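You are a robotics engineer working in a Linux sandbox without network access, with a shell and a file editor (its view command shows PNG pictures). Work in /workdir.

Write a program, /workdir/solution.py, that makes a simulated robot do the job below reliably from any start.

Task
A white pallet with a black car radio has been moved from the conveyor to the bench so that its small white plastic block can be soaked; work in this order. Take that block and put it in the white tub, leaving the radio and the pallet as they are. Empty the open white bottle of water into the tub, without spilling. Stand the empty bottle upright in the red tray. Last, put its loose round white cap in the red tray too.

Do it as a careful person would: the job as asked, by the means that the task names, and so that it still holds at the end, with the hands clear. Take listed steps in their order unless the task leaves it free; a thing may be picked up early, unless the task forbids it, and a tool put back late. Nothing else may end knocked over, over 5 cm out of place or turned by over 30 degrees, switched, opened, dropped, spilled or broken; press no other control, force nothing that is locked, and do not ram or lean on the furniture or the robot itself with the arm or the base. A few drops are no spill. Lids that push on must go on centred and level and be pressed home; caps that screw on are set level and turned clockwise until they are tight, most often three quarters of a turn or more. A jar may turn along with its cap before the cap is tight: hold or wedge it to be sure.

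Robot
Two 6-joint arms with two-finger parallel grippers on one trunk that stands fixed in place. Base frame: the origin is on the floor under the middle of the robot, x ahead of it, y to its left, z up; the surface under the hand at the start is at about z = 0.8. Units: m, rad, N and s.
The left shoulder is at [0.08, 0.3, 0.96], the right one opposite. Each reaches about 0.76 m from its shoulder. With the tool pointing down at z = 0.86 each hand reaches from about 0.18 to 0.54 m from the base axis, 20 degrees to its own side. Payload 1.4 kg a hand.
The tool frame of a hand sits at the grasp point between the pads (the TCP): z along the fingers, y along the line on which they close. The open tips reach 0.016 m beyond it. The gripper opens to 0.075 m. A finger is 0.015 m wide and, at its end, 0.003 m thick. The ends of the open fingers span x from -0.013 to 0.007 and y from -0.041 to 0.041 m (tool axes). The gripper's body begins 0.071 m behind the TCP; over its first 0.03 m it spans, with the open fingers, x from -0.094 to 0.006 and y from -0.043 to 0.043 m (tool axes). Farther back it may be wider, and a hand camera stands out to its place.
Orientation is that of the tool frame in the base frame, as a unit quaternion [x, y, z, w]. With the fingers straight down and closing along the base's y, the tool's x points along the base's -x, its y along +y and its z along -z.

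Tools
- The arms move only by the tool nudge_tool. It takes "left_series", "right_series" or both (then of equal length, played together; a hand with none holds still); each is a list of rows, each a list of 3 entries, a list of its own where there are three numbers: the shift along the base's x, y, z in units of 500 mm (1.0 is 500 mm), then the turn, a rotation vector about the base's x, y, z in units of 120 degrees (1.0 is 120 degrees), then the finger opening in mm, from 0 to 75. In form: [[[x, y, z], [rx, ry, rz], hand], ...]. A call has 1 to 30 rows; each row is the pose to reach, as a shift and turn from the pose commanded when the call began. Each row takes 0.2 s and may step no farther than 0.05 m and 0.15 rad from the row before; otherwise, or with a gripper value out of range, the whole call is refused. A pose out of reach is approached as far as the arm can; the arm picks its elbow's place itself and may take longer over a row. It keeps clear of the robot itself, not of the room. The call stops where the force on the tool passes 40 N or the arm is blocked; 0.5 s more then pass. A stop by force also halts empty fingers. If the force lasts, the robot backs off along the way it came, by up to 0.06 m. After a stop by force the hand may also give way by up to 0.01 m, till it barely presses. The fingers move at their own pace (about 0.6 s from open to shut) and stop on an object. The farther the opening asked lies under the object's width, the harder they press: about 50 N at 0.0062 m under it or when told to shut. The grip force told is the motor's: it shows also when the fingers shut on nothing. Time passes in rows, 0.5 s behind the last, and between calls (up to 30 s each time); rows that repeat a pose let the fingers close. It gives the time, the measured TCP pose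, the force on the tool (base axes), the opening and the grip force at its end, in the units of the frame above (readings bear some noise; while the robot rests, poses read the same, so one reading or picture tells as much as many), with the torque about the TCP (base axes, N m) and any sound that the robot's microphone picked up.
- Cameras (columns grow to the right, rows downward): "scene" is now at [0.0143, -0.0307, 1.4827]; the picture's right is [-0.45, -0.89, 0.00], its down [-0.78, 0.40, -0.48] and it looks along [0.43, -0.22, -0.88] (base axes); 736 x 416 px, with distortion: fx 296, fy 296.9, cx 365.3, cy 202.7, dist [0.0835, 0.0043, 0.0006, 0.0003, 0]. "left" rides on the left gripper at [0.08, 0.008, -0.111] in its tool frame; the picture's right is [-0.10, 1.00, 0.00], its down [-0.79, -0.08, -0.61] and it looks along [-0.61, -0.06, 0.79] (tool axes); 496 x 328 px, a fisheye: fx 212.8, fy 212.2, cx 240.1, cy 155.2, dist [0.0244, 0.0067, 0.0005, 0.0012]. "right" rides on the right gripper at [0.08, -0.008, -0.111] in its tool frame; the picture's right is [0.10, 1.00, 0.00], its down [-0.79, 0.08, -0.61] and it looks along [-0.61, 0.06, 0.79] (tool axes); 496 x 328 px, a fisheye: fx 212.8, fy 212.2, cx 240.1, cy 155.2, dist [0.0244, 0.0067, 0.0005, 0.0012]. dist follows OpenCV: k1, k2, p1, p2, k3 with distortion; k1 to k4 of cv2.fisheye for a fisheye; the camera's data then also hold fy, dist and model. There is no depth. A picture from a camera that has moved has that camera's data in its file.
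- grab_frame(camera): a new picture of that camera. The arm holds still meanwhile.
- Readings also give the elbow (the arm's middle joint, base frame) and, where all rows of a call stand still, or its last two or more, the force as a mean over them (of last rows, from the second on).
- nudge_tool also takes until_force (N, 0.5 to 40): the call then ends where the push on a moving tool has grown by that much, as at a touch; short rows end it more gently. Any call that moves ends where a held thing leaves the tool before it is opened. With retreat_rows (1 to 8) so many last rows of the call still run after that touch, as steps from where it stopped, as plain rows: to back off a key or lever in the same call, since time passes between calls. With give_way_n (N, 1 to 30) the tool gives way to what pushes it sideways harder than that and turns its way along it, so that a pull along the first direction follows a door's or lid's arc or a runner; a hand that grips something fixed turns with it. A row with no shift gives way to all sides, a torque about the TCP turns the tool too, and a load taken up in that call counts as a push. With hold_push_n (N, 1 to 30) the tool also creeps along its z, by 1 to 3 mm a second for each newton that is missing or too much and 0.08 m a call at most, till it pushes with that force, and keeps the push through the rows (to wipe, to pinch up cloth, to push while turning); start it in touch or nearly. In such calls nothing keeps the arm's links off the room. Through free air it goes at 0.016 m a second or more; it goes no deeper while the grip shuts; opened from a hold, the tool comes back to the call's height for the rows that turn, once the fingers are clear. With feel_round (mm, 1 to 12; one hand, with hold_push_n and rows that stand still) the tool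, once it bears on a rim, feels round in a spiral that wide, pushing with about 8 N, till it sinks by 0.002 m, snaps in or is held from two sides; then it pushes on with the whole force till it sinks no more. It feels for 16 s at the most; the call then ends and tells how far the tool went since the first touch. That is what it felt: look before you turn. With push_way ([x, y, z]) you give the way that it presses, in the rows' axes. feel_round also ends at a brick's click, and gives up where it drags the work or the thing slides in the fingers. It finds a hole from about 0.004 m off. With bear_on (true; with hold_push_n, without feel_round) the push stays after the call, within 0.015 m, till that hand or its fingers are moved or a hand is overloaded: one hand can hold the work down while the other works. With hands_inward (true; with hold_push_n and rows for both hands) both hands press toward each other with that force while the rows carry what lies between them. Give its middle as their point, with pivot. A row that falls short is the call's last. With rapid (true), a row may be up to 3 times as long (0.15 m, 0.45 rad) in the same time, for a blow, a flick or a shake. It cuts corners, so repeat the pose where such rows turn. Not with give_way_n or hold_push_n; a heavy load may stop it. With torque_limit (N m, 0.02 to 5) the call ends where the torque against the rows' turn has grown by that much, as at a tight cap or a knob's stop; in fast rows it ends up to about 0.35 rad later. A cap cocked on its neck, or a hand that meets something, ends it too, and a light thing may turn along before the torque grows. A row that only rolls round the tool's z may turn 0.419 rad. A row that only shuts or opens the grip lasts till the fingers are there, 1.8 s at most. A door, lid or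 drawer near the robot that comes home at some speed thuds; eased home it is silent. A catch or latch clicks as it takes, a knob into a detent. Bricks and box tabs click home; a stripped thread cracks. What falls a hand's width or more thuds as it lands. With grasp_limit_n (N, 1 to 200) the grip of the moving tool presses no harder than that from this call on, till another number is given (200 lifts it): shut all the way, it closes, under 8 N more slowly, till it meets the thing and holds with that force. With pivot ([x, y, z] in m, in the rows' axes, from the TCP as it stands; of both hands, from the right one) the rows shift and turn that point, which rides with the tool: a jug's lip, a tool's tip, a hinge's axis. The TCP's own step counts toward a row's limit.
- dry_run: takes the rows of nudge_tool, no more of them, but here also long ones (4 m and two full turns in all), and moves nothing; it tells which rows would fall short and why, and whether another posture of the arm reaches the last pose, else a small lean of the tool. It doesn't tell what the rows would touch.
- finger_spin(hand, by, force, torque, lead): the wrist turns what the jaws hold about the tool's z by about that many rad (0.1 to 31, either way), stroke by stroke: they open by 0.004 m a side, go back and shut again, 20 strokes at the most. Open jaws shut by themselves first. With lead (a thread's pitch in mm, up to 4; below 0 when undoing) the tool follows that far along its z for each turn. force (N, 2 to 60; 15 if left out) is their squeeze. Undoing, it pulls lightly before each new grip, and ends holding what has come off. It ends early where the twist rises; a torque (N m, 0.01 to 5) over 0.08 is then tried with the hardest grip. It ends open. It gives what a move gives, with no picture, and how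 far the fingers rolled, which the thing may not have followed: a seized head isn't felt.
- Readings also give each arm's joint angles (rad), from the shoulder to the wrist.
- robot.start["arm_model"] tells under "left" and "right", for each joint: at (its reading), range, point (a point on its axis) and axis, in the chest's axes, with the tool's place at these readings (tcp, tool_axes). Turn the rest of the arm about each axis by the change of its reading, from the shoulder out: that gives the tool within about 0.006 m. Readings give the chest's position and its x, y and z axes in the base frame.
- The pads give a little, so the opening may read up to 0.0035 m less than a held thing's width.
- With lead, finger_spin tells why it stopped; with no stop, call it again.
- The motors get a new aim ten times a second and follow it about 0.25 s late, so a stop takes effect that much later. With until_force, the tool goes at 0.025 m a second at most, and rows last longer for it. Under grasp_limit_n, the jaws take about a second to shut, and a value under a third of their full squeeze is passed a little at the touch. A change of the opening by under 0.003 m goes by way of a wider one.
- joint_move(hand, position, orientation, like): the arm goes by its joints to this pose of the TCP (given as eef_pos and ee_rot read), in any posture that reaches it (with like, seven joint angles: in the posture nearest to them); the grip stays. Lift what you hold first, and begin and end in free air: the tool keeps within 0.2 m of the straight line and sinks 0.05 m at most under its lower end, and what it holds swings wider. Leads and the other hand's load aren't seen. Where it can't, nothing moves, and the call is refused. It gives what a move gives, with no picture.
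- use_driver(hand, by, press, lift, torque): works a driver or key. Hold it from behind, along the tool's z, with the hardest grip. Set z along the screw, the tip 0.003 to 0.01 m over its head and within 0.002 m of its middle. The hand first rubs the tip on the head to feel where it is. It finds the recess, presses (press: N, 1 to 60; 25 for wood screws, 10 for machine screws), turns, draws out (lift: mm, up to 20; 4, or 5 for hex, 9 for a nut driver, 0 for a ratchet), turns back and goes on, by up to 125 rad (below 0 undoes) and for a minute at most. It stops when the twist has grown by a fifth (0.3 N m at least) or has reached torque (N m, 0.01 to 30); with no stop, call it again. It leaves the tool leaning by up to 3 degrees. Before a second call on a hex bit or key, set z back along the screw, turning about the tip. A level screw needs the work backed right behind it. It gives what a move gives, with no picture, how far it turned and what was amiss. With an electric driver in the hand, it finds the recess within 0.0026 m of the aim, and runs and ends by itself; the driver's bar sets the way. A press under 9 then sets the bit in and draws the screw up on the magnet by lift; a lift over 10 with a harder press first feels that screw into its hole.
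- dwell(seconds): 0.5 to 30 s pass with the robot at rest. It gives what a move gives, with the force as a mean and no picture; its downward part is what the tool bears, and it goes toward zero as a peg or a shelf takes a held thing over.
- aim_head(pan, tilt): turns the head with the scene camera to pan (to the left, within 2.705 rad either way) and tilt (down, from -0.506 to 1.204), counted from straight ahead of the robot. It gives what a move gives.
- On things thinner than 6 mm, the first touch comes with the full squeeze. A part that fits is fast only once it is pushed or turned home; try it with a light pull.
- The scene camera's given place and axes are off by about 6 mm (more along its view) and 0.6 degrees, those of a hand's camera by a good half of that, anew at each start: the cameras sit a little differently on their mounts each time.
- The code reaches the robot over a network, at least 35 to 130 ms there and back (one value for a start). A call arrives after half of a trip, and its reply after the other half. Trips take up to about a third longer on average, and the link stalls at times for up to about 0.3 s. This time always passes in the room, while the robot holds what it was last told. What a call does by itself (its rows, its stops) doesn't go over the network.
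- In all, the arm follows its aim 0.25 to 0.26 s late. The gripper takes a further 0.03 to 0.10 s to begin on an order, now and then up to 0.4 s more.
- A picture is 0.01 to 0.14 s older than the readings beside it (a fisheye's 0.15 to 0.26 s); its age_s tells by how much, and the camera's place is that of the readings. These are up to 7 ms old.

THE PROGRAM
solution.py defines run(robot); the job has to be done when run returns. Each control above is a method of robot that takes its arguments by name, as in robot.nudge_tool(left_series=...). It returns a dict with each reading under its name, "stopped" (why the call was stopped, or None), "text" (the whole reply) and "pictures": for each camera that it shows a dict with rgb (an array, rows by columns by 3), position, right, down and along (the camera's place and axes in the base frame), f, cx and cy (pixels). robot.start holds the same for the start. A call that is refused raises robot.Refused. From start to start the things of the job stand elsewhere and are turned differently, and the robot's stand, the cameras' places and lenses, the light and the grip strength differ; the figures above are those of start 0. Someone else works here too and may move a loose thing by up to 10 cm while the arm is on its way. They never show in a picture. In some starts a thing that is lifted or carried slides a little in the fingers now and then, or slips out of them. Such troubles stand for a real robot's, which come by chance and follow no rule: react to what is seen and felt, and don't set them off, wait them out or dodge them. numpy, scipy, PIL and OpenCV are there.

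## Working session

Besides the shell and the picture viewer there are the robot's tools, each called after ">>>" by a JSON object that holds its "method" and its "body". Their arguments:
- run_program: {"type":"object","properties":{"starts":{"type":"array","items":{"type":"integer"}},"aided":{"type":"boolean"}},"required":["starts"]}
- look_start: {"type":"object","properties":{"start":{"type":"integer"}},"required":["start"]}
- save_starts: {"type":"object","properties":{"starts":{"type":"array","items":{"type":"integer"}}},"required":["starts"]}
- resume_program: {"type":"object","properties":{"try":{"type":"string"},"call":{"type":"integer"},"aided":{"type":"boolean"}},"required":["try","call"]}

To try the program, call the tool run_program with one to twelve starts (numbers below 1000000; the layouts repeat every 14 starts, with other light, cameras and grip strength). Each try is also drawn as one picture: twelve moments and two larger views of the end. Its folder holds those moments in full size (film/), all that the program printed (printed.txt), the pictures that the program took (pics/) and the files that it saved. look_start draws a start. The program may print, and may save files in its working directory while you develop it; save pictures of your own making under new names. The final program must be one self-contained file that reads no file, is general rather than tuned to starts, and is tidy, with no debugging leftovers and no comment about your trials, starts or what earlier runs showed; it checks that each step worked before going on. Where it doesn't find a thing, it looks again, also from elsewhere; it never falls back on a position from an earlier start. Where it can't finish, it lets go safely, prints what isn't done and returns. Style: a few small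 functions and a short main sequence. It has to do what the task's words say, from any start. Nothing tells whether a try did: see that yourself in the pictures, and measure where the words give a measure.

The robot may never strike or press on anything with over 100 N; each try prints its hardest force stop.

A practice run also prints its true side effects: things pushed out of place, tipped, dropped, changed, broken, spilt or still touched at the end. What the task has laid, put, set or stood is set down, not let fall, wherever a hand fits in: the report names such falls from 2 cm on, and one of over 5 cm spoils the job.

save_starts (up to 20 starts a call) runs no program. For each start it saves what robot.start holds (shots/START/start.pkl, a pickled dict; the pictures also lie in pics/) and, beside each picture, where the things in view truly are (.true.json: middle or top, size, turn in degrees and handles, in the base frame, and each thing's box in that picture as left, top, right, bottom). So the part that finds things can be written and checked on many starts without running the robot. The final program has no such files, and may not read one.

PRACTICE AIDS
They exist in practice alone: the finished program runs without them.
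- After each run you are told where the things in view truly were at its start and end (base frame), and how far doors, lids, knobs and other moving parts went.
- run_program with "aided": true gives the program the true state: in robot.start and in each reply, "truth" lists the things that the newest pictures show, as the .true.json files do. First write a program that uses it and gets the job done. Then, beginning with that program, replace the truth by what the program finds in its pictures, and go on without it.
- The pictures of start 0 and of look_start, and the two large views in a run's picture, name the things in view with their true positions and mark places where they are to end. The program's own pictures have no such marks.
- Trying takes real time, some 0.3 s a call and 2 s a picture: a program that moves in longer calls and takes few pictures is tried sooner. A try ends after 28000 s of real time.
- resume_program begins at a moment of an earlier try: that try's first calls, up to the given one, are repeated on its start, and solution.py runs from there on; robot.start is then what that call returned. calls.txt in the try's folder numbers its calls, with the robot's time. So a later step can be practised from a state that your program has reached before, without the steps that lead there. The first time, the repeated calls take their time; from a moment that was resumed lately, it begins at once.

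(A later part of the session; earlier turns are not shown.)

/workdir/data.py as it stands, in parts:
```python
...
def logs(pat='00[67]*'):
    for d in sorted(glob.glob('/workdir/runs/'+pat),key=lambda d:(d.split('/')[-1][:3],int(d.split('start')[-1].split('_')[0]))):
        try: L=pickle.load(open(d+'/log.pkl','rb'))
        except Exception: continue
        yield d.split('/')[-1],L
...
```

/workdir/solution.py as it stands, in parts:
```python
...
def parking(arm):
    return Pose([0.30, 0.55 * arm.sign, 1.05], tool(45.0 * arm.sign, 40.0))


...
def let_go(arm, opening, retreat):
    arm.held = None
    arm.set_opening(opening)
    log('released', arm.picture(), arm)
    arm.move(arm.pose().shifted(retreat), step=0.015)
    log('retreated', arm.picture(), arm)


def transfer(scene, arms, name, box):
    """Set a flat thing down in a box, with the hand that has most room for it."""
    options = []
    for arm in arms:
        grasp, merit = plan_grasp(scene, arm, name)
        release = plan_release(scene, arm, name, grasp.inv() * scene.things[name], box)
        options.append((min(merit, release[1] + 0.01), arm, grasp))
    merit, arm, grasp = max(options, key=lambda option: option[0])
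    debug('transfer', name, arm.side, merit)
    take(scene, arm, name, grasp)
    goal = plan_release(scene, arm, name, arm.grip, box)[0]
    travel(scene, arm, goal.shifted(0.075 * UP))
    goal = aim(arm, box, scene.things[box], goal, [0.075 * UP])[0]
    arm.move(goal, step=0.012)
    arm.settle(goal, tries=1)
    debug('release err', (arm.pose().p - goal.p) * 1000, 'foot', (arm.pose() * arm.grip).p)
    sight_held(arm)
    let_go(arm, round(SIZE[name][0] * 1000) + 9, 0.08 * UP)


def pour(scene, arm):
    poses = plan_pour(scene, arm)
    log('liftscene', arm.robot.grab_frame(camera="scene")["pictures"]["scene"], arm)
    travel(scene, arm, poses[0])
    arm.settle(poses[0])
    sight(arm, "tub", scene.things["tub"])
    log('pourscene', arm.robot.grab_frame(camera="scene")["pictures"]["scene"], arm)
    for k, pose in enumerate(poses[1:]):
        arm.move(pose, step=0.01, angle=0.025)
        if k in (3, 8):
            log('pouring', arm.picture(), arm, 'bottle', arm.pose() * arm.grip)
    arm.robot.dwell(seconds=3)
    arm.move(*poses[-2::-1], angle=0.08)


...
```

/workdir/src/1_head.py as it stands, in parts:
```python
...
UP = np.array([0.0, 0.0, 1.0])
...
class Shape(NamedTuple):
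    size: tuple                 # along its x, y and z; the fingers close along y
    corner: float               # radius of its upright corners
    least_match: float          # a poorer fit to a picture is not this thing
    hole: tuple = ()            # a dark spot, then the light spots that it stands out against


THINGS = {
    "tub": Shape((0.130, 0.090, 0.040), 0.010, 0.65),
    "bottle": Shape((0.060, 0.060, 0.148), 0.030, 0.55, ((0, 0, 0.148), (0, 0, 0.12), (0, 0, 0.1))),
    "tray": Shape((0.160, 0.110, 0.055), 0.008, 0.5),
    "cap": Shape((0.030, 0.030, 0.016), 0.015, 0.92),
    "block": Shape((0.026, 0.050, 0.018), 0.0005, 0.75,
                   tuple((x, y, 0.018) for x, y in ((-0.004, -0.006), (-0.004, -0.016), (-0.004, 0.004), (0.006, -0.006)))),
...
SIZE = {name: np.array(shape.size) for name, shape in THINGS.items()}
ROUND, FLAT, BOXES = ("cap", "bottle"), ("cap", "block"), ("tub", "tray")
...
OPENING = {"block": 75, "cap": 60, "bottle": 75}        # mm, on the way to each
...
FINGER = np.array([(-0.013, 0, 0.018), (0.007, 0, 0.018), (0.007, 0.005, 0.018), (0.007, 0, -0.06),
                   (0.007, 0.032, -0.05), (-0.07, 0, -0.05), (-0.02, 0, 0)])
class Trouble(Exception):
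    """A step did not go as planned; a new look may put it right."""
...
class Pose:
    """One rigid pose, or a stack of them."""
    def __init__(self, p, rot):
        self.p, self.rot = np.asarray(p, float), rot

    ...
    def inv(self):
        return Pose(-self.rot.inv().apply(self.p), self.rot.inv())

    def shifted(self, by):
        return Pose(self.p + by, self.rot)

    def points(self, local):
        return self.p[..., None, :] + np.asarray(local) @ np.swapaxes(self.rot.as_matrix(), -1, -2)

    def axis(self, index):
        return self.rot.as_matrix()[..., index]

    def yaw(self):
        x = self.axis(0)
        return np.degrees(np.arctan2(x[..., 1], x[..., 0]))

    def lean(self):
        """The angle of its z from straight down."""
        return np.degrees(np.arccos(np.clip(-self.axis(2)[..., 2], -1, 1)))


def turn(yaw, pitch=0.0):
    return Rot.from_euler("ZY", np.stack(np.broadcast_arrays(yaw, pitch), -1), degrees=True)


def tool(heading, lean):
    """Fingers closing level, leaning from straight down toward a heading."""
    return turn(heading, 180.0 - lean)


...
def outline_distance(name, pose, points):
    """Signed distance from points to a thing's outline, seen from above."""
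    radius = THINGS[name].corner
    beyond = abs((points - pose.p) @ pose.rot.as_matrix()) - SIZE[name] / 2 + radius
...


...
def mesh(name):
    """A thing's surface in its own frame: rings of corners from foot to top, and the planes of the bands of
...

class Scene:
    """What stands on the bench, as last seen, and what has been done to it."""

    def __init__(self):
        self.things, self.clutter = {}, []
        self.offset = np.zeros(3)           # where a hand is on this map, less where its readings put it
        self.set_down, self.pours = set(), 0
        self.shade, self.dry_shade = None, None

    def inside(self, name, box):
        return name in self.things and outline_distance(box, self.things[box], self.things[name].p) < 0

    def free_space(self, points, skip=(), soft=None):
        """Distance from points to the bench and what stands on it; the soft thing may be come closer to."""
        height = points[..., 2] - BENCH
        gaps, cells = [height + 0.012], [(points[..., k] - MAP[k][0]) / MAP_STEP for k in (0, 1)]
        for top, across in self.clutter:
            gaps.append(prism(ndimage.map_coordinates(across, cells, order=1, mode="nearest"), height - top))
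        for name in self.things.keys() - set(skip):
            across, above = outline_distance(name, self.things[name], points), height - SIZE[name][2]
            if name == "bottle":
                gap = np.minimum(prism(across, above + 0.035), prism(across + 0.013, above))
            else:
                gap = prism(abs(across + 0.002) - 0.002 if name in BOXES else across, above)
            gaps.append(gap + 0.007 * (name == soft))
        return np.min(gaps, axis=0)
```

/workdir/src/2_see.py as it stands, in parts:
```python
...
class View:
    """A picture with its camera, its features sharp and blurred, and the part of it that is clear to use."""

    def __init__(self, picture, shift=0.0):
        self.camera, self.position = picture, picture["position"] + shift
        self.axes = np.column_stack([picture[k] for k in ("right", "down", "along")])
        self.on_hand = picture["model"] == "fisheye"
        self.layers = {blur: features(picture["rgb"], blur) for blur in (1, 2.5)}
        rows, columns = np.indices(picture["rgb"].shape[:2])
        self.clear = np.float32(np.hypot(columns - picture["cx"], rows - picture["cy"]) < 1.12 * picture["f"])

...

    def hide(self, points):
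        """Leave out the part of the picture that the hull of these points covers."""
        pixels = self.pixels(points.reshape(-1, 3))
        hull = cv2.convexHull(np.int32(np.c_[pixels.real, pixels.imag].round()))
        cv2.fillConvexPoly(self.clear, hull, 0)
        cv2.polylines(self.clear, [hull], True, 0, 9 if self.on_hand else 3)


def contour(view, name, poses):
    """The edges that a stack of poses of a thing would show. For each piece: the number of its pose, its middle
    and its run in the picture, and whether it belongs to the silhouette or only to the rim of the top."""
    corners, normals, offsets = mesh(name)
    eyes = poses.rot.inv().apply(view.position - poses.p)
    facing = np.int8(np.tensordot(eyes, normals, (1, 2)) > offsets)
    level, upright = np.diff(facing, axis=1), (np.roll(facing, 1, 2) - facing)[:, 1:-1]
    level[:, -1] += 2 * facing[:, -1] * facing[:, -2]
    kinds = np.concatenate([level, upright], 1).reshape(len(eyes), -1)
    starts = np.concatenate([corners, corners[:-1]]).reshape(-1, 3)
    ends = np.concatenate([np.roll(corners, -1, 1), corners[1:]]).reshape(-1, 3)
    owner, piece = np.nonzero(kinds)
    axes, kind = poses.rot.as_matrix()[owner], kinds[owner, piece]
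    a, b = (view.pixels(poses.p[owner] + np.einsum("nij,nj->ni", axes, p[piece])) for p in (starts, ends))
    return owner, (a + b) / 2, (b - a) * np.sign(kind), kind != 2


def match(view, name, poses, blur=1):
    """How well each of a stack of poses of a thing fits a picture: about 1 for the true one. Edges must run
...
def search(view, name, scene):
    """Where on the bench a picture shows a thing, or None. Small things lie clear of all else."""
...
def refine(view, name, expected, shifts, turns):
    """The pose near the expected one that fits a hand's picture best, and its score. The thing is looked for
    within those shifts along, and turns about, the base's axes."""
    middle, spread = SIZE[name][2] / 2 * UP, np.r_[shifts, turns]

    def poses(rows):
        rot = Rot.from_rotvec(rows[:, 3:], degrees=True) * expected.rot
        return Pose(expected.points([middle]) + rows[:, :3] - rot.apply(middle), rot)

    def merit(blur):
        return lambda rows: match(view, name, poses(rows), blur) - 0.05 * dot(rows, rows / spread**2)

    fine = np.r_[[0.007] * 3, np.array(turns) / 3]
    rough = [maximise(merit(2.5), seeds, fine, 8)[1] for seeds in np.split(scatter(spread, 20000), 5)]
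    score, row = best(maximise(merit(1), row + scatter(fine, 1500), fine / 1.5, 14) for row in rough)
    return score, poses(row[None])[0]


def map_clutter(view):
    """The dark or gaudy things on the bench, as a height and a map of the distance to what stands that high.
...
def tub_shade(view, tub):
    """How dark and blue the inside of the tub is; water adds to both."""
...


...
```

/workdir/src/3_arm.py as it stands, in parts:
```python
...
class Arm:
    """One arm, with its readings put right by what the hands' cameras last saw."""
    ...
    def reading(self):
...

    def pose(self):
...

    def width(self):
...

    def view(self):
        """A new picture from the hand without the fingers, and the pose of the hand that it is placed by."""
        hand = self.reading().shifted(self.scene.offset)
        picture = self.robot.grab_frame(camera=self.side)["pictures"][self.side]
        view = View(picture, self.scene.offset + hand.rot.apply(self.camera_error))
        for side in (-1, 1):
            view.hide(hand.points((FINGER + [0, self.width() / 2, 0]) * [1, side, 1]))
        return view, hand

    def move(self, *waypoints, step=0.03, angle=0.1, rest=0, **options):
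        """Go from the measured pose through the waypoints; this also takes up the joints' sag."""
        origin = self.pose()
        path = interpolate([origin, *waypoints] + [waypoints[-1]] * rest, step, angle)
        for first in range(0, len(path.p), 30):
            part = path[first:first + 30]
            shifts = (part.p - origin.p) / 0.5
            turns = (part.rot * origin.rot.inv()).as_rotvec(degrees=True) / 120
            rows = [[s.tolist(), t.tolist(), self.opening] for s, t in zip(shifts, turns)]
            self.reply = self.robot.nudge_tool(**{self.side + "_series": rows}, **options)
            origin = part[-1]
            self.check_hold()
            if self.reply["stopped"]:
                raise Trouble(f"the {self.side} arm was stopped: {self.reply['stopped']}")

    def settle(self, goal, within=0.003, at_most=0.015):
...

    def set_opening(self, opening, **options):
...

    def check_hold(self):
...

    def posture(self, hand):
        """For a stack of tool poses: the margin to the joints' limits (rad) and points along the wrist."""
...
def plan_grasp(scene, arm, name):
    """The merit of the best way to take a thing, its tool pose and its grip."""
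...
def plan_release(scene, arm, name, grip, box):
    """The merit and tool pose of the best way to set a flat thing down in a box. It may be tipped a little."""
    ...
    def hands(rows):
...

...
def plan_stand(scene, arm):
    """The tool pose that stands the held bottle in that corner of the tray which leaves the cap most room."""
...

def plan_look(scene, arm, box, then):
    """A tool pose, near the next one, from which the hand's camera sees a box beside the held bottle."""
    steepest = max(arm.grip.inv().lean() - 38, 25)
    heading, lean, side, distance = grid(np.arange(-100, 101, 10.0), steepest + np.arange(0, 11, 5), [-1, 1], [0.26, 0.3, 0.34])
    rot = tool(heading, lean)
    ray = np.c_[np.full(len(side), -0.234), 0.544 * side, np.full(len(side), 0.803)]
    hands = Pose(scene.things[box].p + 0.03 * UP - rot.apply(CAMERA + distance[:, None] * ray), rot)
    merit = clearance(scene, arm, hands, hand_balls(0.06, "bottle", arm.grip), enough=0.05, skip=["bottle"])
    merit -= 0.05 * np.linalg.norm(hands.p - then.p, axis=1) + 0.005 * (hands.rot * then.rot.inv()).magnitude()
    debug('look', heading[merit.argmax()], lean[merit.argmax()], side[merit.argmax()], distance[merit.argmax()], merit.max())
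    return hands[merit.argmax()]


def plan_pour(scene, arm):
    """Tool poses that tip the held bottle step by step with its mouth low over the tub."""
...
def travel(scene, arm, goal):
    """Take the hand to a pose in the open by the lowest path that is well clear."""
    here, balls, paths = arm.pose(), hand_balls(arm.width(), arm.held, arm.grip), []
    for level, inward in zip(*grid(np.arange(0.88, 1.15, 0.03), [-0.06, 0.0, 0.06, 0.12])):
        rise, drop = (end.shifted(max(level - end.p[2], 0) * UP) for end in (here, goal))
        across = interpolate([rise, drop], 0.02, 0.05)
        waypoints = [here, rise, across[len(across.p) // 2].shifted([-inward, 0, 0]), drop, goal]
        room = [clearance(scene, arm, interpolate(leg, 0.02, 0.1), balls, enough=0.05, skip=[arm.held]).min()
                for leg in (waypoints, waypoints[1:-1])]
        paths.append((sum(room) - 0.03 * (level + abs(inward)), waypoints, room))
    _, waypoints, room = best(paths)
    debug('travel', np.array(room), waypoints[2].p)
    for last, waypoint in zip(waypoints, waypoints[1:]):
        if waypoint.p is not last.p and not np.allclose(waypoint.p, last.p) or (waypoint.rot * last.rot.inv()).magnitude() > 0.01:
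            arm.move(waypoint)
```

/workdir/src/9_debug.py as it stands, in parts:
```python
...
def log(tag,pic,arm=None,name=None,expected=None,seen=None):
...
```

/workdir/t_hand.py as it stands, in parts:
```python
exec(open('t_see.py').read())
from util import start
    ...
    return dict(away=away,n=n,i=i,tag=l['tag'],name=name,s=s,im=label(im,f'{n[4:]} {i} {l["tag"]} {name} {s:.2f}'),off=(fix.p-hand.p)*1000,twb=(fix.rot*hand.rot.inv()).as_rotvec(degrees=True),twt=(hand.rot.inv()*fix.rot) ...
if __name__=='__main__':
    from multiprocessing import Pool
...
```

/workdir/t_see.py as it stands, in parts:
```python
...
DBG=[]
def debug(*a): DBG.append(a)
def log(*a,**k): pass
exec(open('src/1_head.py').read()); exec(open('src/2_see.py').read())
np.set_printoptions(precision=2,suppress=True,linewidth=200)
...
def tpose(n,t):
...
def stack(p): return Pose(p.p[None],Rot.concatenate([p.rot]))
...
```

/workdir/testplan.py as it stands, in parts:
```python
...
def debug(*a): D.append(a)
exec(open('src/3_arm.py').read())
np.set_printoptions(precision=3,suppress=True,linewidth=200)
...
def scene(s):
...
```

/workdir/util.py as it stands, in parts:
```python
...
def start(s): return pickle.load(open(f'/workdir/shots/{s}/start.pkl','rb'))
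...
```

View /workdir/v/a.png

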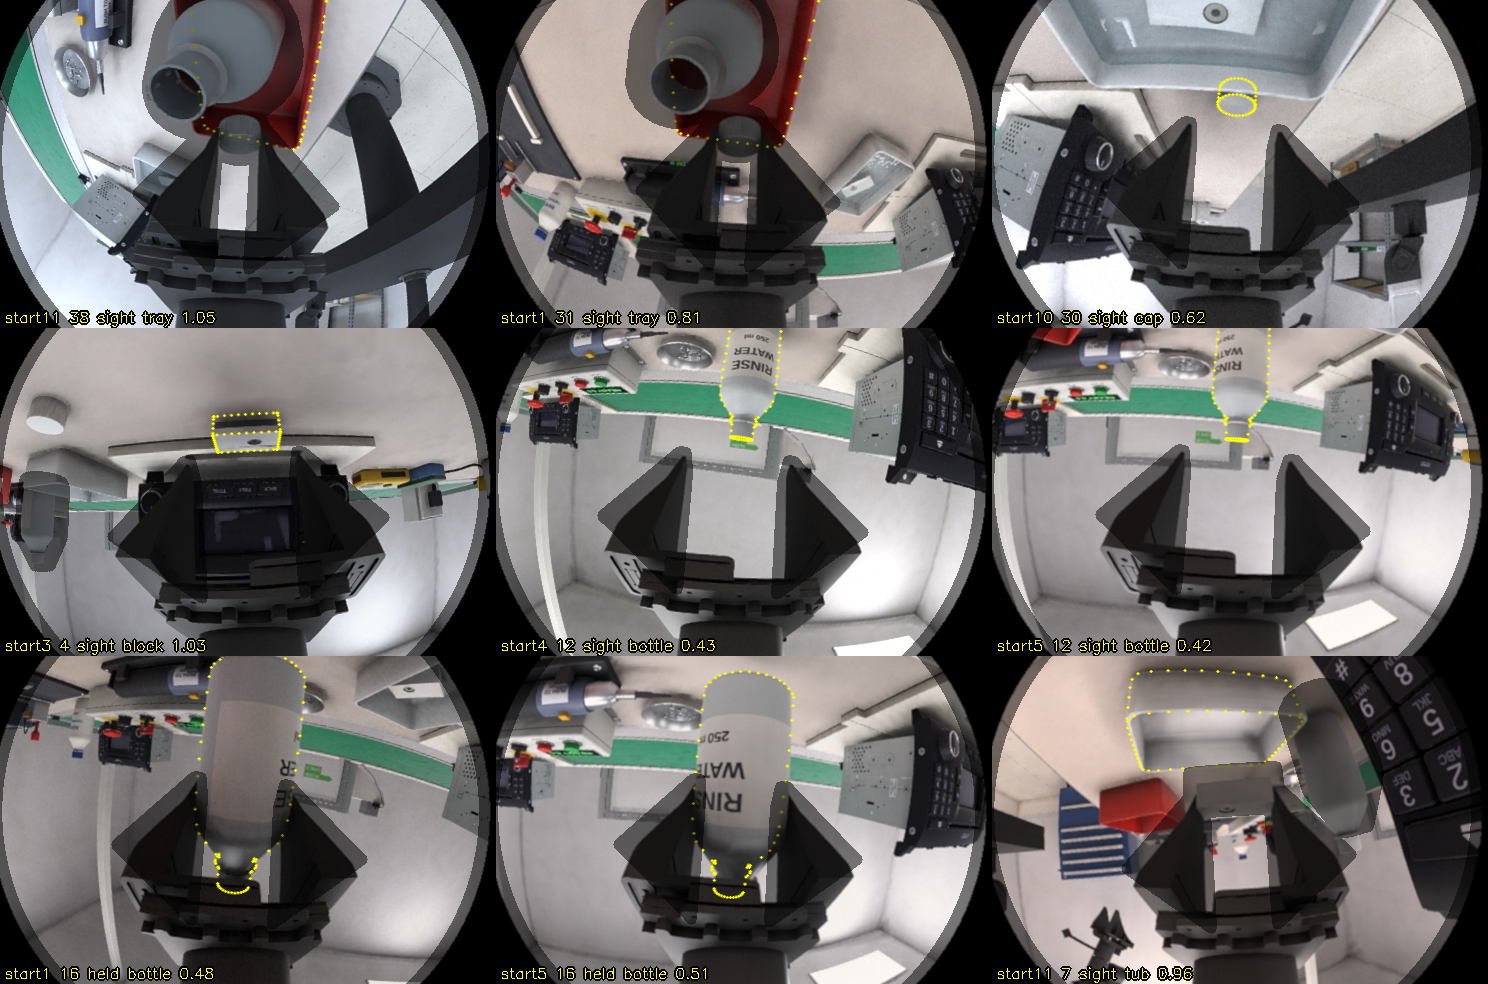

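```bash
cd /workdir; python3 - <<'E'
h=open('src/1_head.py').read()
h=h.replace('''    least_match: float          # a poorer fit to a picture is not this thing
''','''    far_match: float            # a poorer fit to a picture of the whole bench is not this thing
    near_match: float           # the same for a close look
''')
h=h.replace('0.010, 0.65)','0.010, 0.65, 0.65)').replace('0.030, 0.55,','0.030, 0.55, 0.47,').replace('0.008, 0.5)','0.008, 0.5, 0.5)').replace('0.015, 0.92)','0.015, 0.92, 0.55)').replace('0.0005, 0.75,','0.0005, 0.75, 0.92,')
open('src/1_head.py','w').write(h)
s=open('src/2_see.py').read()
s=s.replace('least_match','far_match')
s=s.replace('''    def __init__(self, picture, shift=0.0):
        self.camera, self.position = picture, picture["position"] + shift
        self.axes = np.column_stack([picture[k] for k in ("right", "down", "along")])
''','''    def __init__(self, picture, correction=Pose(np.zeros(3), Rot.identity())):
        self.camera, self.position = picture, correction.points([picture["position"]])[0]
        self.axes = correction.rot.apply([picture[k] for k in ("right", "down", "along")]).T
''')
s=s.replace('''    within those shifts along, and turns about, the base's axes."""''','''    within those shifts along, and turns about, its own axes."""''')
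s=s.replace('''        rot = Rot.from_rotvec(rows[:, 3:], degrees=True) * expected.rot
        return Pose(expected.points([middle]) + rows[:, :3] - rot.apply(middle), rot)
''','''        rot = Rot.from_rotvec(rows[:, 3:], degrees=True)
        return expected * Pose(middle + rows[:, :3] - rot.apply(middle), rot)
''')
s=s.replace("fine = np.r_[[0.007] * 3, np.array(turns) / 3]","fine = np.r_[np.minimum(shifts, 0.007), np.array(turns) / 3]")
open('src/2_see.py','w').write(s)
a=open('src/3_arm.py').read()
i=a.index('    def view(self):'); j=a.index('    def move(')
a=a[:i]+'''    def view(self):
        """A new picture from the hand's camera, without the fingers."""
        picture = self.robot.grab_frame(camera=self.side)["pictures"][self.side]
        view = View(picture, self.pose() * Pose(self.camera_error, Rot.identity()) * self.reading().inv())
        for side in (-1, 1):
            view.hide(self.pose().points((FINGER + [0, self.width() / 2, 0]) * [1, side, 1]))
        return view

'''+a[j:]
i=a.index('    for last, waypoint in zip(waypoints')
a=a[:i]+'''    for last, waypoint in zip(waypoints, waypoints[1:]):
        if not np.allclose(waypoint.p, last.p):
            arm.move(waypoint)
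'''
open('src/3_arm.py','w').write(a)
E
cat > src/4_skills.py <<'E'
# ---------------------------------------------------------------- looking

def bench_views(robot, arms):
    """Pictures of the whole bench: from the head turned three ways, then from each empty hand."""
    for pan, tilt in ((0.0, 0.95), (0.35, 1.1), (-0.35, 0.8)):
        robot.aim_head(pan=pan, tilt=tilt)
        yield View(robot.grab_frame(camera="scene")["pictures"]["scene"])
    for arm in arms:
        if not arm.held:
            arm.move(Pose([0.36, 0.25 * arm.sign, 1.06], tool(-25.0 * arm.sign, 5.0)), rest=2)
            view = arm.view()
            arm.move(arm.parking)
            yield view


def survey(robot, scene, arms, wanted):
    """Map the bench anew, looking from elsewhere for as long as a wanted thing is missing."""
    scene.things, scene.clutter = {}, []
    names = [name for name in THINGS if name not in (arm.held for arm in arms)]
    for view in bench_views(robot, arms):
        log('survey', view.camera)
        for name in names:
            if name in FLAT and not scene.clutter:
                scene.clutter = map_clutter(view)
            if name not in scene.things and (pose := search(view, name, scene)):
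                scene.things[name] = pose
                if name == "tub":
                    scene.shade = tub_shade(view, pose)
            if name in scene.things:
                view.hide(scene.things[name], name)
        debug('survey', {n: (p.p[:2], round(p.yaw())) for n, p in scene.things.items()}, 'shade', scene.shade)
        missing = [name for name in names if name in wanted and name not in scene.things]
        if not missing:
            return
    raise Trouble("not to be seen: " + ", ".join(missing))
E
echo
```

```text
(no output)
```

```bash
cd /workdir; python3 - <<'E'
s=open('src/2_see.py').read()
i=s.index('    def hide(self, points):'); j=s.index('def contour(')
s=s[:i]+'''    def without(self, *solids):
        """The view less what the hulls of those sets of points cover."""
        view = copy.copy(self)
        view.clear = self.clear.copy()
        for points in solids:
            pixels = self.pixels(points[(points - self.position) @ self.axes[:, 2] > 0])
            if len(pixels):
                hull = cv2.convexHull(np.int32(np.c_[pixels.real, pixels.imag].round()))
                cv2.fillConvexPoly(view.clear, hull, 0)
                cv2.polylines(view.clear, [hull], True, 0, 9 if self.on_hand else 3)
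        return view


'''+s[j:]
open('src/2_see.py','w').write(s)
h=open('src/1_head.py').read()
h=h.replace('''

class Scene:''','''

def solid(name, pose, swell=1.0):
    return pose.points(swell * mesh(name)[0].reshape(-1, 3))


class Scene:''')
h=h.replace('''    def inside(self, name, box):
        return name in self.things and outline_distance(box, self.things[box], self.things[name].p) < 0
''','''    def inside(self, name, box):
        """Whether a thing is seen in a box, or was set down there and is seen nowhere else."""
        if name not in self.things:
            return name in self.set_down
        return outline_distance(box, self.things[box], self.things[name].p) < 0

    def watered(self):
        return self.pours > 0 and self.shade > self.dry_shade + 0.06
''')
open('src/1_head.py','w').write(h)
a=open('src/3_arm.py').read()
i=a.index('        view = View(picture, self.pose()'); j=a.index('    def move(')
a=a[:i]+'''        view = View(picture, self.pose() * Pose(self.camera_error, Rot.identity()) * self.reading().inv())
        return view.without(*(self.pose().points((FINGER + [0, self.width() / 2, 0]) * [1, side, 1]) for side in (-1, 1)))

'''+a[j:]
a=a.replace('''def plan_look(scene, arm, box, then):
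    """A tool pose, near the next one, from which the hand's camera sees a box beside the held bottle."""''','''def plan_look(scene, arm, box):
    """A tool pose from which the hand's camera sees a box beside the held bottle."""''')
a=a.replace("    merit -= 0.05 * np.linalg.norm(hands.p - then.p, axis=1) + 0.005 * (hands.rot * then.rot.inv()).magnitude()\n","    merit -= 0.03 * np.linalg.norm(hands.p - arm.pose().p, axis=1) + 0.05 * distance\n")
open('src/3_arm.py','w').write(a)
E
cat > src/4_skills.py <<'E'
# ---------------------------------------------------------------- looking

def bench_views(robot, arms):
    """Pictures of the whole bench: from the head turned three ways, then from each empty hand."""
    for pan, tilt in ((0.0, 0.95), (0.35, 1.1), (-0.35, 0.8)):
        robot.aim_head(pan=pan, tilt=tilt)
        yield View(robot.grab_frame(camera="scene")["pictures"]["scene"])
    for arm in arms:
        if not arm.held:
            arm.move(Pose([0.36, 0.27 * arm.sign, 1.04], tool(-30.0 * arm.sign, 15.0)), rest=2)
            view = arm.view()
            arm.move(arm.parking)
            yield view


def survey(robot, scene, arms, wanted):
    """Map the bench anew, looking from elsewhere for as long as a thing that is needed is missing."""
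    names = [name for name in THINGS if all(arm.held != name for arm in arms)]
    needed = {name for name in names if name not in FLAT or (name == wanted and name not in scene.set_down)}
    things, first = {}, None
    scene.things = things
    for view in bench_views(robot, arms):
        log('survey', view.camera)
        first = first or view
        for name in [name for name in names if name not in things]:
            if name in FLAT:
                scene.clutter = map_clutter(first.without(*(solid(other, things[other]) for other in things)))
            pose = search(view.without(*(solid(other, things[other]) for other in ROUND if other in things)), name, scene)
            if pose:
                things[name] = pose
                scene.shade = tub_shade(view, pose) if name == "tub" else scene.shade
        debug('survey', {n: (p.p[:2], round(p.yaw())) for n, p in things.items()}, 'shade', scene.shade)
        if needed <= things.keys():
            return
    raise Trouble("not to be seen: " + ", ".join(needed - things.keys()))


def locate(scene, arm, name, shifts, turns):
    """Fit a thing to a new picture from the hand. Gives the score, and the hand's pose on the map by that fit.
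    The same picture tells whether a held bottle has slid."""
    view, hand, thing = arm.view(), arm.pose(), scene.things[name]
    if arm.held == "bottle":
        score, seen = refine(view, "bottle", hand * arm.grip, [0.012, 0.003, 0.02], [2, 10, 1])
        debug('held', round(score, 2), ((hand * arm.grip).inv() * seen).p * 1000, ((hand * arm.grip).inv() * seen).rot.as_rotvec(degrees=True))
        arm.grip = hand.inv() * seen if score > THINGS["bottle"].near_match else arm.grip
    if arm.held:
        view = view.without(solid(arm.held, hand * arm.grip, 1.15))
    if "bottle" not in (name, arm.held):
        view = view.without(solid("bottle", scene.things["bottle"], 1.15))
    score, seen = refine(view, name, thing, shifts, turns)
    log('sight', view, arm, name, thing, seen, score)
    return score, thing * seen.inv() * hand


def sight(scene, arm, name, again=False):
    """Put the hand's place on the map right by a look at a thing; gives how far that moved it."""
    shifts, turns = ([0.015, 0.015, 0.012], [3, 3, 3]) if again else ([0.04, 0.04, 0.02], [6, 6, 7])
    score, hand = locate(scene, arm, name, shifts, turns)
    change, reading = np.linalg.norm(hand.p - arm.pose().p), arm.reading()
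    debug('sight', name, round(score, 2), 'change', (hand.p - arm.pose().p) * 1000, 'offset', (hand.p - reading.p) * 1000, 'twist', (reading.rot.inv() * hand.rot).as_rotvec(degrees=True))
    if score < THINGS[name].near_match or change > 1.25 * shifts[0]:
        raise Trouble(f"the {name} is not where it was")
    scene.offset, arm.twist = hand.p - reading.p, reading.rot.inv() * hand.rot
    return change


def close_in(scene, arm, name, stations):
    """Go through the stations, looking at a thing from each until the hand is where it should be."""
    travel(scene, arm, stations[0])
    for number, station in enumerate(stations):
        for look in range(3):
            arm.move(station, step=0.02, rest=1)
            if sight(scene, arm, name, again=number + look > 0) < 0.008:
                break
        else:
            raise Trouble(f"the {name} does not stay in one place")


# ---------------------------------------------------------------- handling

def take(scene, arm, name):
    merit, goal, grip = plan_grasp(scene, arm, name)
    debug('take', name, arm.side, 'merit', round(merit, 3), 'heading', round((goal * grip).yaw()), 'lean', round(goal.lean()))
    if merit < -0.025:
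        raise Trouble(f"there is no room to take the {name}")
    back = -goal.axis(2)
    if name == "bottle":
        nod = Pose(np.zeros(3), turn(0.0, 20.0))
        stations = [goal.shifted(0.11 * back + 0.02 * UP) * nod, goal.shifted(0.065 * back), goal.shifted(0.03 * back)]
    else:
        stations = [goal.shifted(by * (back + UP)) for by in (0.042, 0.016)]
    arm.opening = OPENING[name]
    close_in(scene, arm, name, stations)
    arm.move(goal, step=0.01)
    arm.settle(goal, at_most=0.012)
    log('final', arm.view(), arm, name, scene.things[name])
    arm.set_opening(0, grasp_limit_n=40)
    debug('closed', (arm.pose().p - goal.p) * 1000, arm.width())
    arm.held, arm.grip, arm.taken_at = name, arm.pose().inv() * goal * grip, goal
    arm.grip.p[1] = 0.0
    scene.set_down.discard(name)
    arm.check_hold()
    arm.move(arm.pose().shifted((0.1 if name == "bottle" else 0.05) * UP), step=0.015)


def let_go(arm, name):
    """Open just enough and draw back: level from the bottle, straight up from a flat thing."""
    arm.held = None
    arm.set_opening(75 if name == "bottle" else min(round(1000 * arm.width()) + 10, 75))
    log('released', arm.view(), arm)
    away = 0.03 * UP - 0.07 * arm.pose().axis(2) if name == "bottle" else 0.08 * UP
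    arm.move(arm.pose().shifted(away), step=0.015)


def set_down(arm, goal):
    arm.move(goal, step=0.012)
    arm.settle(goal)
    debug('foot', (arm.pose() * arm.grip).p)
    let_go(arm, arm.held)


def transfer(scene, arms, name, box):
    """Set a flat thing down in a box, with the hand that has most room for it."""
    def room(arm):
        merit, _, grip = plan_grasp(scene, arm, name)
        return min(merit, plan_release(scene, arm, name, grip, box)[0] + 0.01)

    arm = next((arm for arm in arms if arm.held), None) or max(arms, key=room)
    if not arm.held:
        take(scene, arm, name)
    merit, goal = plan_release(scene, arm, name, arm.grip, box)
    debug('release merit', round(merit, 3), 'heading', round((goal * arm.grip).yaw()), 'lean', round(goal.lean()))
    close_in(scene, arm, box, [goal.shifted(0.075 * UP)])
    set_down(arm, goal)
    scene.set_down.add(name)


def bring_bottle(scene, arms, box):
    """Get the bottle into the hand on the tray's side, and that hand's place right by a look at a box."""
    arm = next((arm for arm in arms if arm.held), arms[int(scene.things["tray"].p[1] < 0)])
    if not arm.held:
        take(scene, arm, "bottle")
    close_in(scene, arm, box, [plan_look(scene, arm, box)])
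    return arm


def pour(scene, arms):
    scene.dry_shade = scene.dry_shade or scene.shade
    arm = bring_bottle(scene, arms, "tub")
    poses = plan_pour(scene, arm)
    travel(scene, arm, poses[0])
    arm.settle(poses[0], at_most=0.02)
    score, hand = locate(scene, arm, "tub", [0.1, 0.1, 0.01], [3, 3, 15])
    debug('entry', round(score, 2), (hand.p - arm.pose().p) * 1000)
    log('pourscene', arm.robot.grab_frame(camera="scene")["pictures"]["scene"], arm)
    if score > 0.8 and np.linalg.norm(hand.p - arm.pose().p) > 0.03:
        raise Trouble("the tub is not where it was")
    way_back = [poses[0]]
    try:
        for pose in poses[1:]:
            arm.move(pose, step=0.01, angle=0.025)
            way_back.insert(0, pose)
            log('pouring', arm.robot.grab_frame(camera="scene")["pictures"]["scene"] if len(way_back) in (5, 10) else None, arm)
        arm.robot.dwell(seconds=3)
        scene.pours += 1
    finally:
        arm.move(*way_back, angle=0.08)


def stand(scene, arms):
    arm = bring_bottle(scene, arms, "tray")
    goal = plan_stand(scene, arm)
    travel(scene, arm, goal.shifted(0.08 * UP))
    arm.settle(goal.shifted(0.08 * UP))
    arm.move(goal.shifted(0.04 * UP), step=0.012)
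    set_down(arm, goal.shifted(-0.005 * UP))


def park(scene, arm, name, troubled):
    """Take a hand out of the head's view; after trouble an empty one first frees itself from the thing."""
    if np.linalg.norm(arm.pose().p - arm.parking.p) > 0.07:
        if troubled and not arm.held:
            let_go(arm, name)
        travel(scene, arm, arm.parking)


def put_back(scene, arm):
    if arm.held:
        name = arm.held
        travel(scene, arm, arm.taken_at.shifted(0.08 * UP))
        set_down(arm, arm.taken_at)
        park(scene, arm, name, False)


# ---------------------------------------------------------------- the job

def succeeds(robot, action, *arguments):
    try:
        action(*arguments)
        return True
    except (Trouble, robot.Refused) as trouble:
        print(trouble)
        debug('TROUBLE', trouble)
        return False


def achieve(robot, scene, arms, name, done, action):
    """Look, and work on a thing, until a look shows that the step is done."""
    for tries_left in range(6, -1, -1):
        if not succeeds(robot, survey, robot, scene, arms, name):
            continue
        if done() or not tries_left:
            return done()
        troubled = not succeeds(robot, action)
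        for arm in arms:
            succeeds(robot, park, scene, arm, name, troubled) or succeeds(robot, park, scene, arm, name, True)
    return False


def run(robot):
    scene = Scene()
    arms = [Arm(robot, scene, side) for side in ("left", "right")]
    for arm in arms:
        succeeds(robot, arm.move, Pose(arm.pose().p + 0.1 * UP, tool(0.0, 15.0)), arm.parking)
    steps = {
        "put the block in the tub":
            ("block", lambda: scene.inside("block", "tub"), lambda: transfer(scene, arms, "block", "tub")),
        "empty the bottle into the tub":
            ("bottle", lambda: scene.watered() or scene.pours == 2, lambda: pour(scene, arms)),
        "stand the bottle in the tray":
            ("bottle", lambda: scene.inside("bottle", "tray"), lambda: stand(scene, arms)),
        "put the cap in the tray":
            ("cap", lambda: scene.inside("cap", "tray"), lambda: transfer(scene, arms, "cap", "tray")),
    }
    for number, step in enumerate(steps.values()):
        if not achieve(robot, scene, arms, *step):
            for arm in arms:
                succeeds(robot, put_back, scene, arm)
            print("Not done:", "; ".join(list(steps)[number:]))
            return
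    print("Done." if scene.watered() else "Done, but the tub does not look wet.")
E
cat > src/9_debug.py <<'E'


import pickle
np.set_printoptions(precision=3,suppress=True,linewidth=200)
LOG=[]; RAW={}; CLOCK=[0]
NAMES={'small white edge block':'block','sponge tub':'tub','rinse water bottle':'bottle','lid':'cap','reject tray':'tray'}
DBG=open('debug.txt','w')
def debug(*a): print('  [%.1f]'%CLOCK[0],*[x.round(1) if isinstance(x,np.ndarray) and abs(x).max()>1.5 else x for x in a],file=DBG,flush=True)
def pk(p): return None if p is None else (p.p,p.rot.as_quat())
def log(tag,pic,arm=None,name=None,expected=None,seen=None,score=None):
    if pic is None: return
    clear=None
    if isinstance(pic,View): clear=pic.clear>0; pic={**pic.camera,'position':pic.position,'right':pic.axes[:,0],'down':pic.axes[:,1],'along':pic.axes[:,2]}
    LOG.append(dict(tag=tag,pic=pic,clear=clear,score=score,name=name,clock=CLOCK[0],expected=pk(expected),seen=pk(seen),truth=dict(RAW),side=arm and arm.side,hand=arm and pk(arm.pose()),reading=arm and pk(arm.reading()),width=arm and arm.width(),held=arm and arm.held,grip=arm and pk(arm.grip)))
class Spy:
    def __init__(s,robot): s.robot=robot; s.start=robot.start; s.Refused=robot.Refused; s.note(robot.start)
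    def note(s,r):
        CLOCK[0]=r.get('clock',CLOCK[0])
        for t in r.get('truth',[]):
            if t['name'] in NAMES and 'centre' in t:
                n=NAMES[t['name']]; old=RAW.get(n); RAW[n]=t
                if old and np.linalg.norm(np.subtract(old['centre'],t['centre']))>.004 and t['foot_top_z'][0]<.81 and old['foot_top_z'][0]<.81: debug('TRUTH',n,old['centre'],'->',t['centre'],t['tilt'])
    def __getattr__(s,k):
        def call(**kw):
            r=getattr(s.robot,k)(**kw); s.note(r)
            extra=[l for l in r['text'].split('\n') if not l.startswith(('clock','left_','right_','chest','head','taken','left joints','right joints'))]
            if extra and k!='dry_run': debug(k,extra)
            return r
        return call
_run=run
def run(robot):
    try: _run(Spy(robot))
    finally: pickle.dump(LOG,open('log.pkl','wb'))
E
cat > build.py <<'E'
import sys,re
parts=[open(f'/workdir/src/{n}.py').read().strip('\n') for n in ('1_head','2_see','3_arm','4_skills')]
text='\n\n\n'.join(parts)+'\n'
if sys.argv[1]=='dev': text+=open('/workdir/src/9_debug.py').read()
else: text=''.join(l for l in text.splitlines(True) if not re.match(r'\s*(debug|log)\(',l))
if len(sys.argv)>2: text+=open(sys.argv[2]).read()
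open('/workdir/solution.py','w').write(text); compile(text,'solution.py','exec'); print(len(text.splitlines()),'lines')
E
cat > testplan.py <<'E'
exec(open('t_see.py').read()); exec(open('src/3_arm.py').read())
from util import start
np.set_printoptions(precision=3,suppress=True,linewidth=250)
class FA(Arm):
    def reading(s): return getattr(s,'at',None) or Arm.reading(s)
    def width(s): return SIZE[s.held][1] if s.held else .075
    def move(s,*w,**k): s.at=w[-1]
def desc(h,g): return 'h%.0f l%.0f'%((h*g).yaw(),h.lean())
def work(a):
    n,L=a; l=[l for l in L if l['tag']=='survey'][0]; S=Scene(); t0=time.time(); out=[]
    class R: start=start(int(n.split('start')[1]))
    S.things={k:tpose(k,l['truth'][k]) for k in THINGS}; S.clutter=map_clutter(View(l['pic']).without(*(solid(k,p,1.15) for k,p in S.things.items())))
    A,B=FA(R,S,'left'),FA(R,S,'right'); A.at=A.parking; B.at=B.parking
    def tr(arm,g): travel(S,arm,g); out.append('T%s'%(DBG[-1][1]*1000).round())
    m,h,g=plan_grasp(S,A,'block'); tr(A,h.shifted(.042*(UP-h.axis(2)))); m2,h2=plan_release(S,A,'block',g,'tub'); out.append(f'block {desc(h,g)} {m:.3f} -> {desc(h2,g)} {m2:.3f}')
    A.held,A.grip,A.at='block',g,h.shifted(.05*UP); tr(A,h2.shifted(.075*UP)); del S.things['block']
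    m,h,g=plan_grasp(S,B,'bottle'); st=h.shifted(-.11*h.axis(2)+.02*UP)*Pose(np.zeros(3),turn(0.,20.)); tr(B,st); out.append(f'bottle {desc(h,g)} {m:.3f} marg {B.posture(stack(h))[0]}')
    B.held,B.grip,B.at='bottle',g,h.shifted(.075*UP); k=plan_look(S,B,'tub'); out.append('\n        look %d %d %d %.2f %.3f'%DBG[-1][1:]); tr(B,k)
    p=plan_pour(S,B); out.append('pour %d %d %s %.2f'%DBG[-1][1:]); tr(B,p[0]); tr(B,B.parking); del S.things['bottle']
    k=plan_look(S,B,'tray'); out.append('\n        look %d %d %d %.2f %.3f'%DBG[-1][1:]); tr(B,k); h=plan_stand(S,B); out.append(f'stand {desc(h,g)} {DBG[-1][1]}'); tr(B,h.shifted(.08*UP))
    S.things['bottle']=h*g; B.held=None; B.at=B.parking
    for arm in (A,B):
        m,h,g=plan_grasp(S,arm,'cap'); m2,h2=plan_release(S,arm,'cap',g,'tray'); out.append(f'cap {desc(h,g)} {m:.3f} -> {desc(h2,g)} {m2:.3f}')
    return n[4:]+' '+' '.join(out).replace('np.float64','')+' %.0fs'%(time.time()-t0)
if __name__=='__main__':
    from multiprocessing import Pool
    for r in Pool(2).map(work,list(logs())): print(r)
    class R: start=start(0)
    B=FA(R,Scene(),'right'); print(B.posture(stack(Pose([0.36,-.27,1.04],tool(30.,15.))))[0],B.posture(stack(B.parking))[0])
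E
OMP_NUM_THREADS=1 python3 testplan.py
```

```text
start0 T[49. 49.] block h0 l42 0.015 -> h-54 l43 0.007 T[7. 7.] T[50. 50.] bottle h-30 l65 0.029 marg [0.599] 
        look 60 27 -1 0.26 0.031 T[48. 48.] pour 110 -35 [0.15 0.12 0.11 0.1  0.1  0.1  0.1  0.11 0.13 0.14] 0.16 T[30. 48.] T[44. 48.] 
        look 0 27 1 0.26 0.030 T[50. 50.] stand h75 l65 [(0.009), (0.009), (0.008), (0.007)] T[32. 48.] cap h-100 l24 0.017 -> h-36 l44 0.007 cap h0 l24 0.017 -> h-38 l44 0.006 2s
start1 T[49. 49.] block h0 l39 0.015 -> h-65 l39 0.010 T[13. 40.] T[50. 50.] bottle h-30 l65 0.029 marg [0.537] 
        look -50 27 1 0.26 0.031 T[42. 48.] pour -40 35 [0.16 0.13 0.12 0.11 0.1  0.1  0.11 0.11 0.11 0.12] 0.16 T[28. 43.] T[43. 49.] 
        look 10 27 1 0.26 0.030 T[50. 50.] stand h60 l65 [(0.009), (0.008), (0.004), (0.004)] T[33. 48.] cap h-105 l24 0.017 -> h-46 l35 -0.001 cap h0 l24 0.017 -> h-16 l9 0.006 2s
start2 T[49. 49.] block h0 l48 0.013 -> h-57 l29 0.016 T[31. 48.] T[49. 49.] bottle h55 l62 0.029 marg [0.804] 
        look 90 30 -1 0.26 0.027 T[49. 49.] pour 130 -15 [0.15 0.12 0.11 0.1  0.1  0.1  0.1  0.1  0.1  0.11] 0.15 T[29. 41.] T[38. 48.] 
        look 0 30 1 0.30 0.028 T[49. 49.] stand h-40 l62 [(0.01), (0.01), (0.006), (0.008)] T[33. 48.] cap h-85 l24 0.017 -> h-51 l39 -0.002 cap h90 l30 0.011 -> h71 l41 0.007 2s
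start3 T[50. 50.] block h3 l39 0.016 -> h-62 l46 0.011 T[17. 17.] T[49. 49.] bottle h45 l56 0.024 marg [0.846] 
        look -50 25 1 0.26 0.030 T[36. 36.] pour -50 45 [0.15 0.13 0.12 0.11 0.11 0.12 0.12 0.12 0.13 0.12] 0.20 T[25. 31.] T[31. 48.] 
        look -40 25 1 0.26 0.030 T[50. 50.] stand h30 l56 [(0.007), (0.007), (0.006), (0.008)] T[35. 49.] cap h-75 l24 0.017 -> h-77 l46 -0.010 cap h20 l24 0.017 -> h77 l10 0.006 2s
start4 T[49. 49.] block h0 l42 0.015 -> h-4 l49 0.015 T[29. 47.] T[-1022. -1022.] bottle h65 l56 0.026 marg [0.405] 
        look 40 25 -1 0.26 0.028 T[41. 41.] pour -70 15 [0.16 0.13 0.11 0.11 0.1  0.1  0.11 0.11 0.11 0.12] 0.16 T[26. 48.] T[40. 48.] 
        look 10 25 1 0.26 0.030 T[50. 50.] stand h-25 l56 [(0.009), (0.008), (0.006), (0.006)] T[35. 49.] cap h-85 l24 0.017 -> h-46 l44 -0.003 cap h100 l24 0.017 -> h13 l44 0.006 2s
start5 T[50. 50.] block h0 l39 0.016 -> h-73 l46 0.015 T[32. 49.] T[50. 50.] bottle h10 l56 0.027 marg [1.116] 
        look -20 25 1 0.26 0.030 T[49. 49.] pour -60 15 [0.15 0.12 0.11 0.1  0.1  0.1  0.1  0.11 0.11 0.11] 0.15 T[28. 48.] T[46. 48.] 
        look -40 25 1 0.26 0.030 T[49. 49.] stand h0 l56 [(0.011), (0.01), (0.008), (0.006)] T[37. 49.] cap h-75 l24 0.017 -> h-23 l46 -1.049 cap h80 l24 0.016 -> h-45 l42 0.007 2s
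start6 T[49. 49.] block h0 l39 0.016 -> h-86 l26 0.016 T[27. 48.] T[48. 48.] bottle h45 l65 0.028 marg [0.411] 
        look 50 27 -1 0.26 0.027 T[41. 48.] pour 140 -15 [0.16 0.13 0.11 0.11 0.1  0.1  0.1  0.1  0.1  0.11] 0.17 T[26. 37.] T[37. 48.] 
        look 0 27 1 0.30 0.028 T[50. 50.] stand h-10 l65 [(0.008), (0.008), (0.008), (0.008)] T[35. 50.] cap h-85 l24 0.017 -> h-71 l35 0.002 cap h80 l27 0.015 -> h35 l45 0.006 2s
start7 T[49. 49.] block h0 l42 0.015 -> h-72 l48 0.015 T[29. 48.] T[50. 50.] bottle h-15 l65 0.030 marg [0.865] 
        look -10 27 1 0.26 0.034 T[49. 49.] pour 120 -15 [0.15 0.12 0.11 0.1  0.1  0.1  0.1  0.1  0.1  0.11] 0.15 T[27. 45.] T[36. 48.] 
        look -30 27 1 0.26 0.032 T[50. 50.] stand h60 l65 [(0.006), (0.008), (0.008), (0.008)] T[33. 48.] cap h-100 l24 0.017 -> h-31 l46 -1.051 cap h0 l24 0.017 -> h-66 l44 0.007 2s
start8 T[50. 50.] block h0 l39 0.016 -> h-69 l44 0.014 T[28. 48.] T[50. 50.] bottle h-5 l65 0.030 marg [0.916] 
        look -20 32 1 0.26 0.032 T[49. 49.] pour -50 35 [0.16 0.13 0.12 0.11 0.1  0.1  0.11 0.11 0.11 0.12] 0.16 T[26. 35.] T[36. 36.] 
        look -10 32 1 0.30 0.028 T[50. 50.] stand h-25 l65 [(0.01), (0.009), (0.005), (0.006)] T[36. 50.] cap h-85 l24 0.017 -> h-39 l44 -0.003 cap h45 l27 0.014 -> h20 l45 0.008 2s
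start9 T[50. 50.] block h0 l39 0.016 -> h-21 l49 0.014 T[28. 48.] T[48. 48.] bottle h40 l65 0.028 marg [0.265] 
        look 40 27 -1 0.26 0.028 T[37. 40.] pour -80 15 [0.17 0.13 0.11 0.11 0.1  0.1  0.1  0.1  0.1  0.1 ] 0.17 T[32. 39.] T[39. 45.] 
        look -20 27 1 0.30 0.030 T[50. 50.] stand h-65 l65 [(0.009), (0.01), (0.005), (0.007)] T[33. 48.] cap h-75 l24 0.017 -> h-26 l46 -1.032 cap h20 l24 0.017 -> h51 l42 0.007 2s
start10 T[49. 49.] block h0 l39 0.016 -> h-73 l19 0.016 T[30. 49.] T[48. 48.] bottle h35 l65 0.021 marg [0.249] 
        look -10 27 1 0.26 0.027 T[25. 40.] pour -40 25 [0.16 0.13 0.11 0.11 0.1  0.1  0.1  0.1  0.11 0.11] 0.16 T[27. 48.] T[43. 48.] 
        look 10 27 1 0.26 0.028 T[50. 50.] stand h55 l65 [(0.009), (0.009), (0.006), (0.007)] T[35. 49.] cap h-85 l24 0.017 -> h-86 l36 0.002 cap h90 l30 0.013 -> h10 l45 0.007 2s
start11 T[49. 49.] block h0 l48 0.009 -> h-64 l45 0.012 T[15. 25.] T[48. 48.] bottle h45 l65 0.027 marg [0.309] 
        look 70 27 -1 0.26 0.028 T[39. 39.] pour 110 -35 [0.15 0.12 0.11 0.1  0.1  0.1  0.1  0.11 0.11 0.11] 0.15 T[31. 48.] T[45. 48.] 
        look -20 27 1 0.26 0.030 T[50. 50.] stand h45 l65 [(0.009), (0.007), (0.007), (0.007)] T[34. 49.] cap h-85 l24 0.017 -> h-36 l41 -0.004 cap h45 l27 0.016 -> h-66 l45 0.007 2s
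start12 T[49. 49.] block h0 l42 0.014 -> h-83 l46 0.015 T[23. 48.] T[49. 49.] bottle h35 l65 0.029 marg [0.595] 
        look 50 27 -1 0.26 0.027 T[48. 48.] pour -70 15 [0.15 0.12 0.11 0.1  0.1  0.1  0.1  0.1  0.1  0.11] 0.15 T[30. 40.] T[34. 34.] 
        look 0 27 1 0.30 0.030 T[50. 50.] stand h-45 l65 [(0.007), (0.006), (0.01), (0.009)] T[33. 48.] cap h-100 l24 0.017 -> h-47 l44 -0.003 cap h20 l24 0.017 -> h71 l44 0.007 2s
[0.202] [0.736]
```

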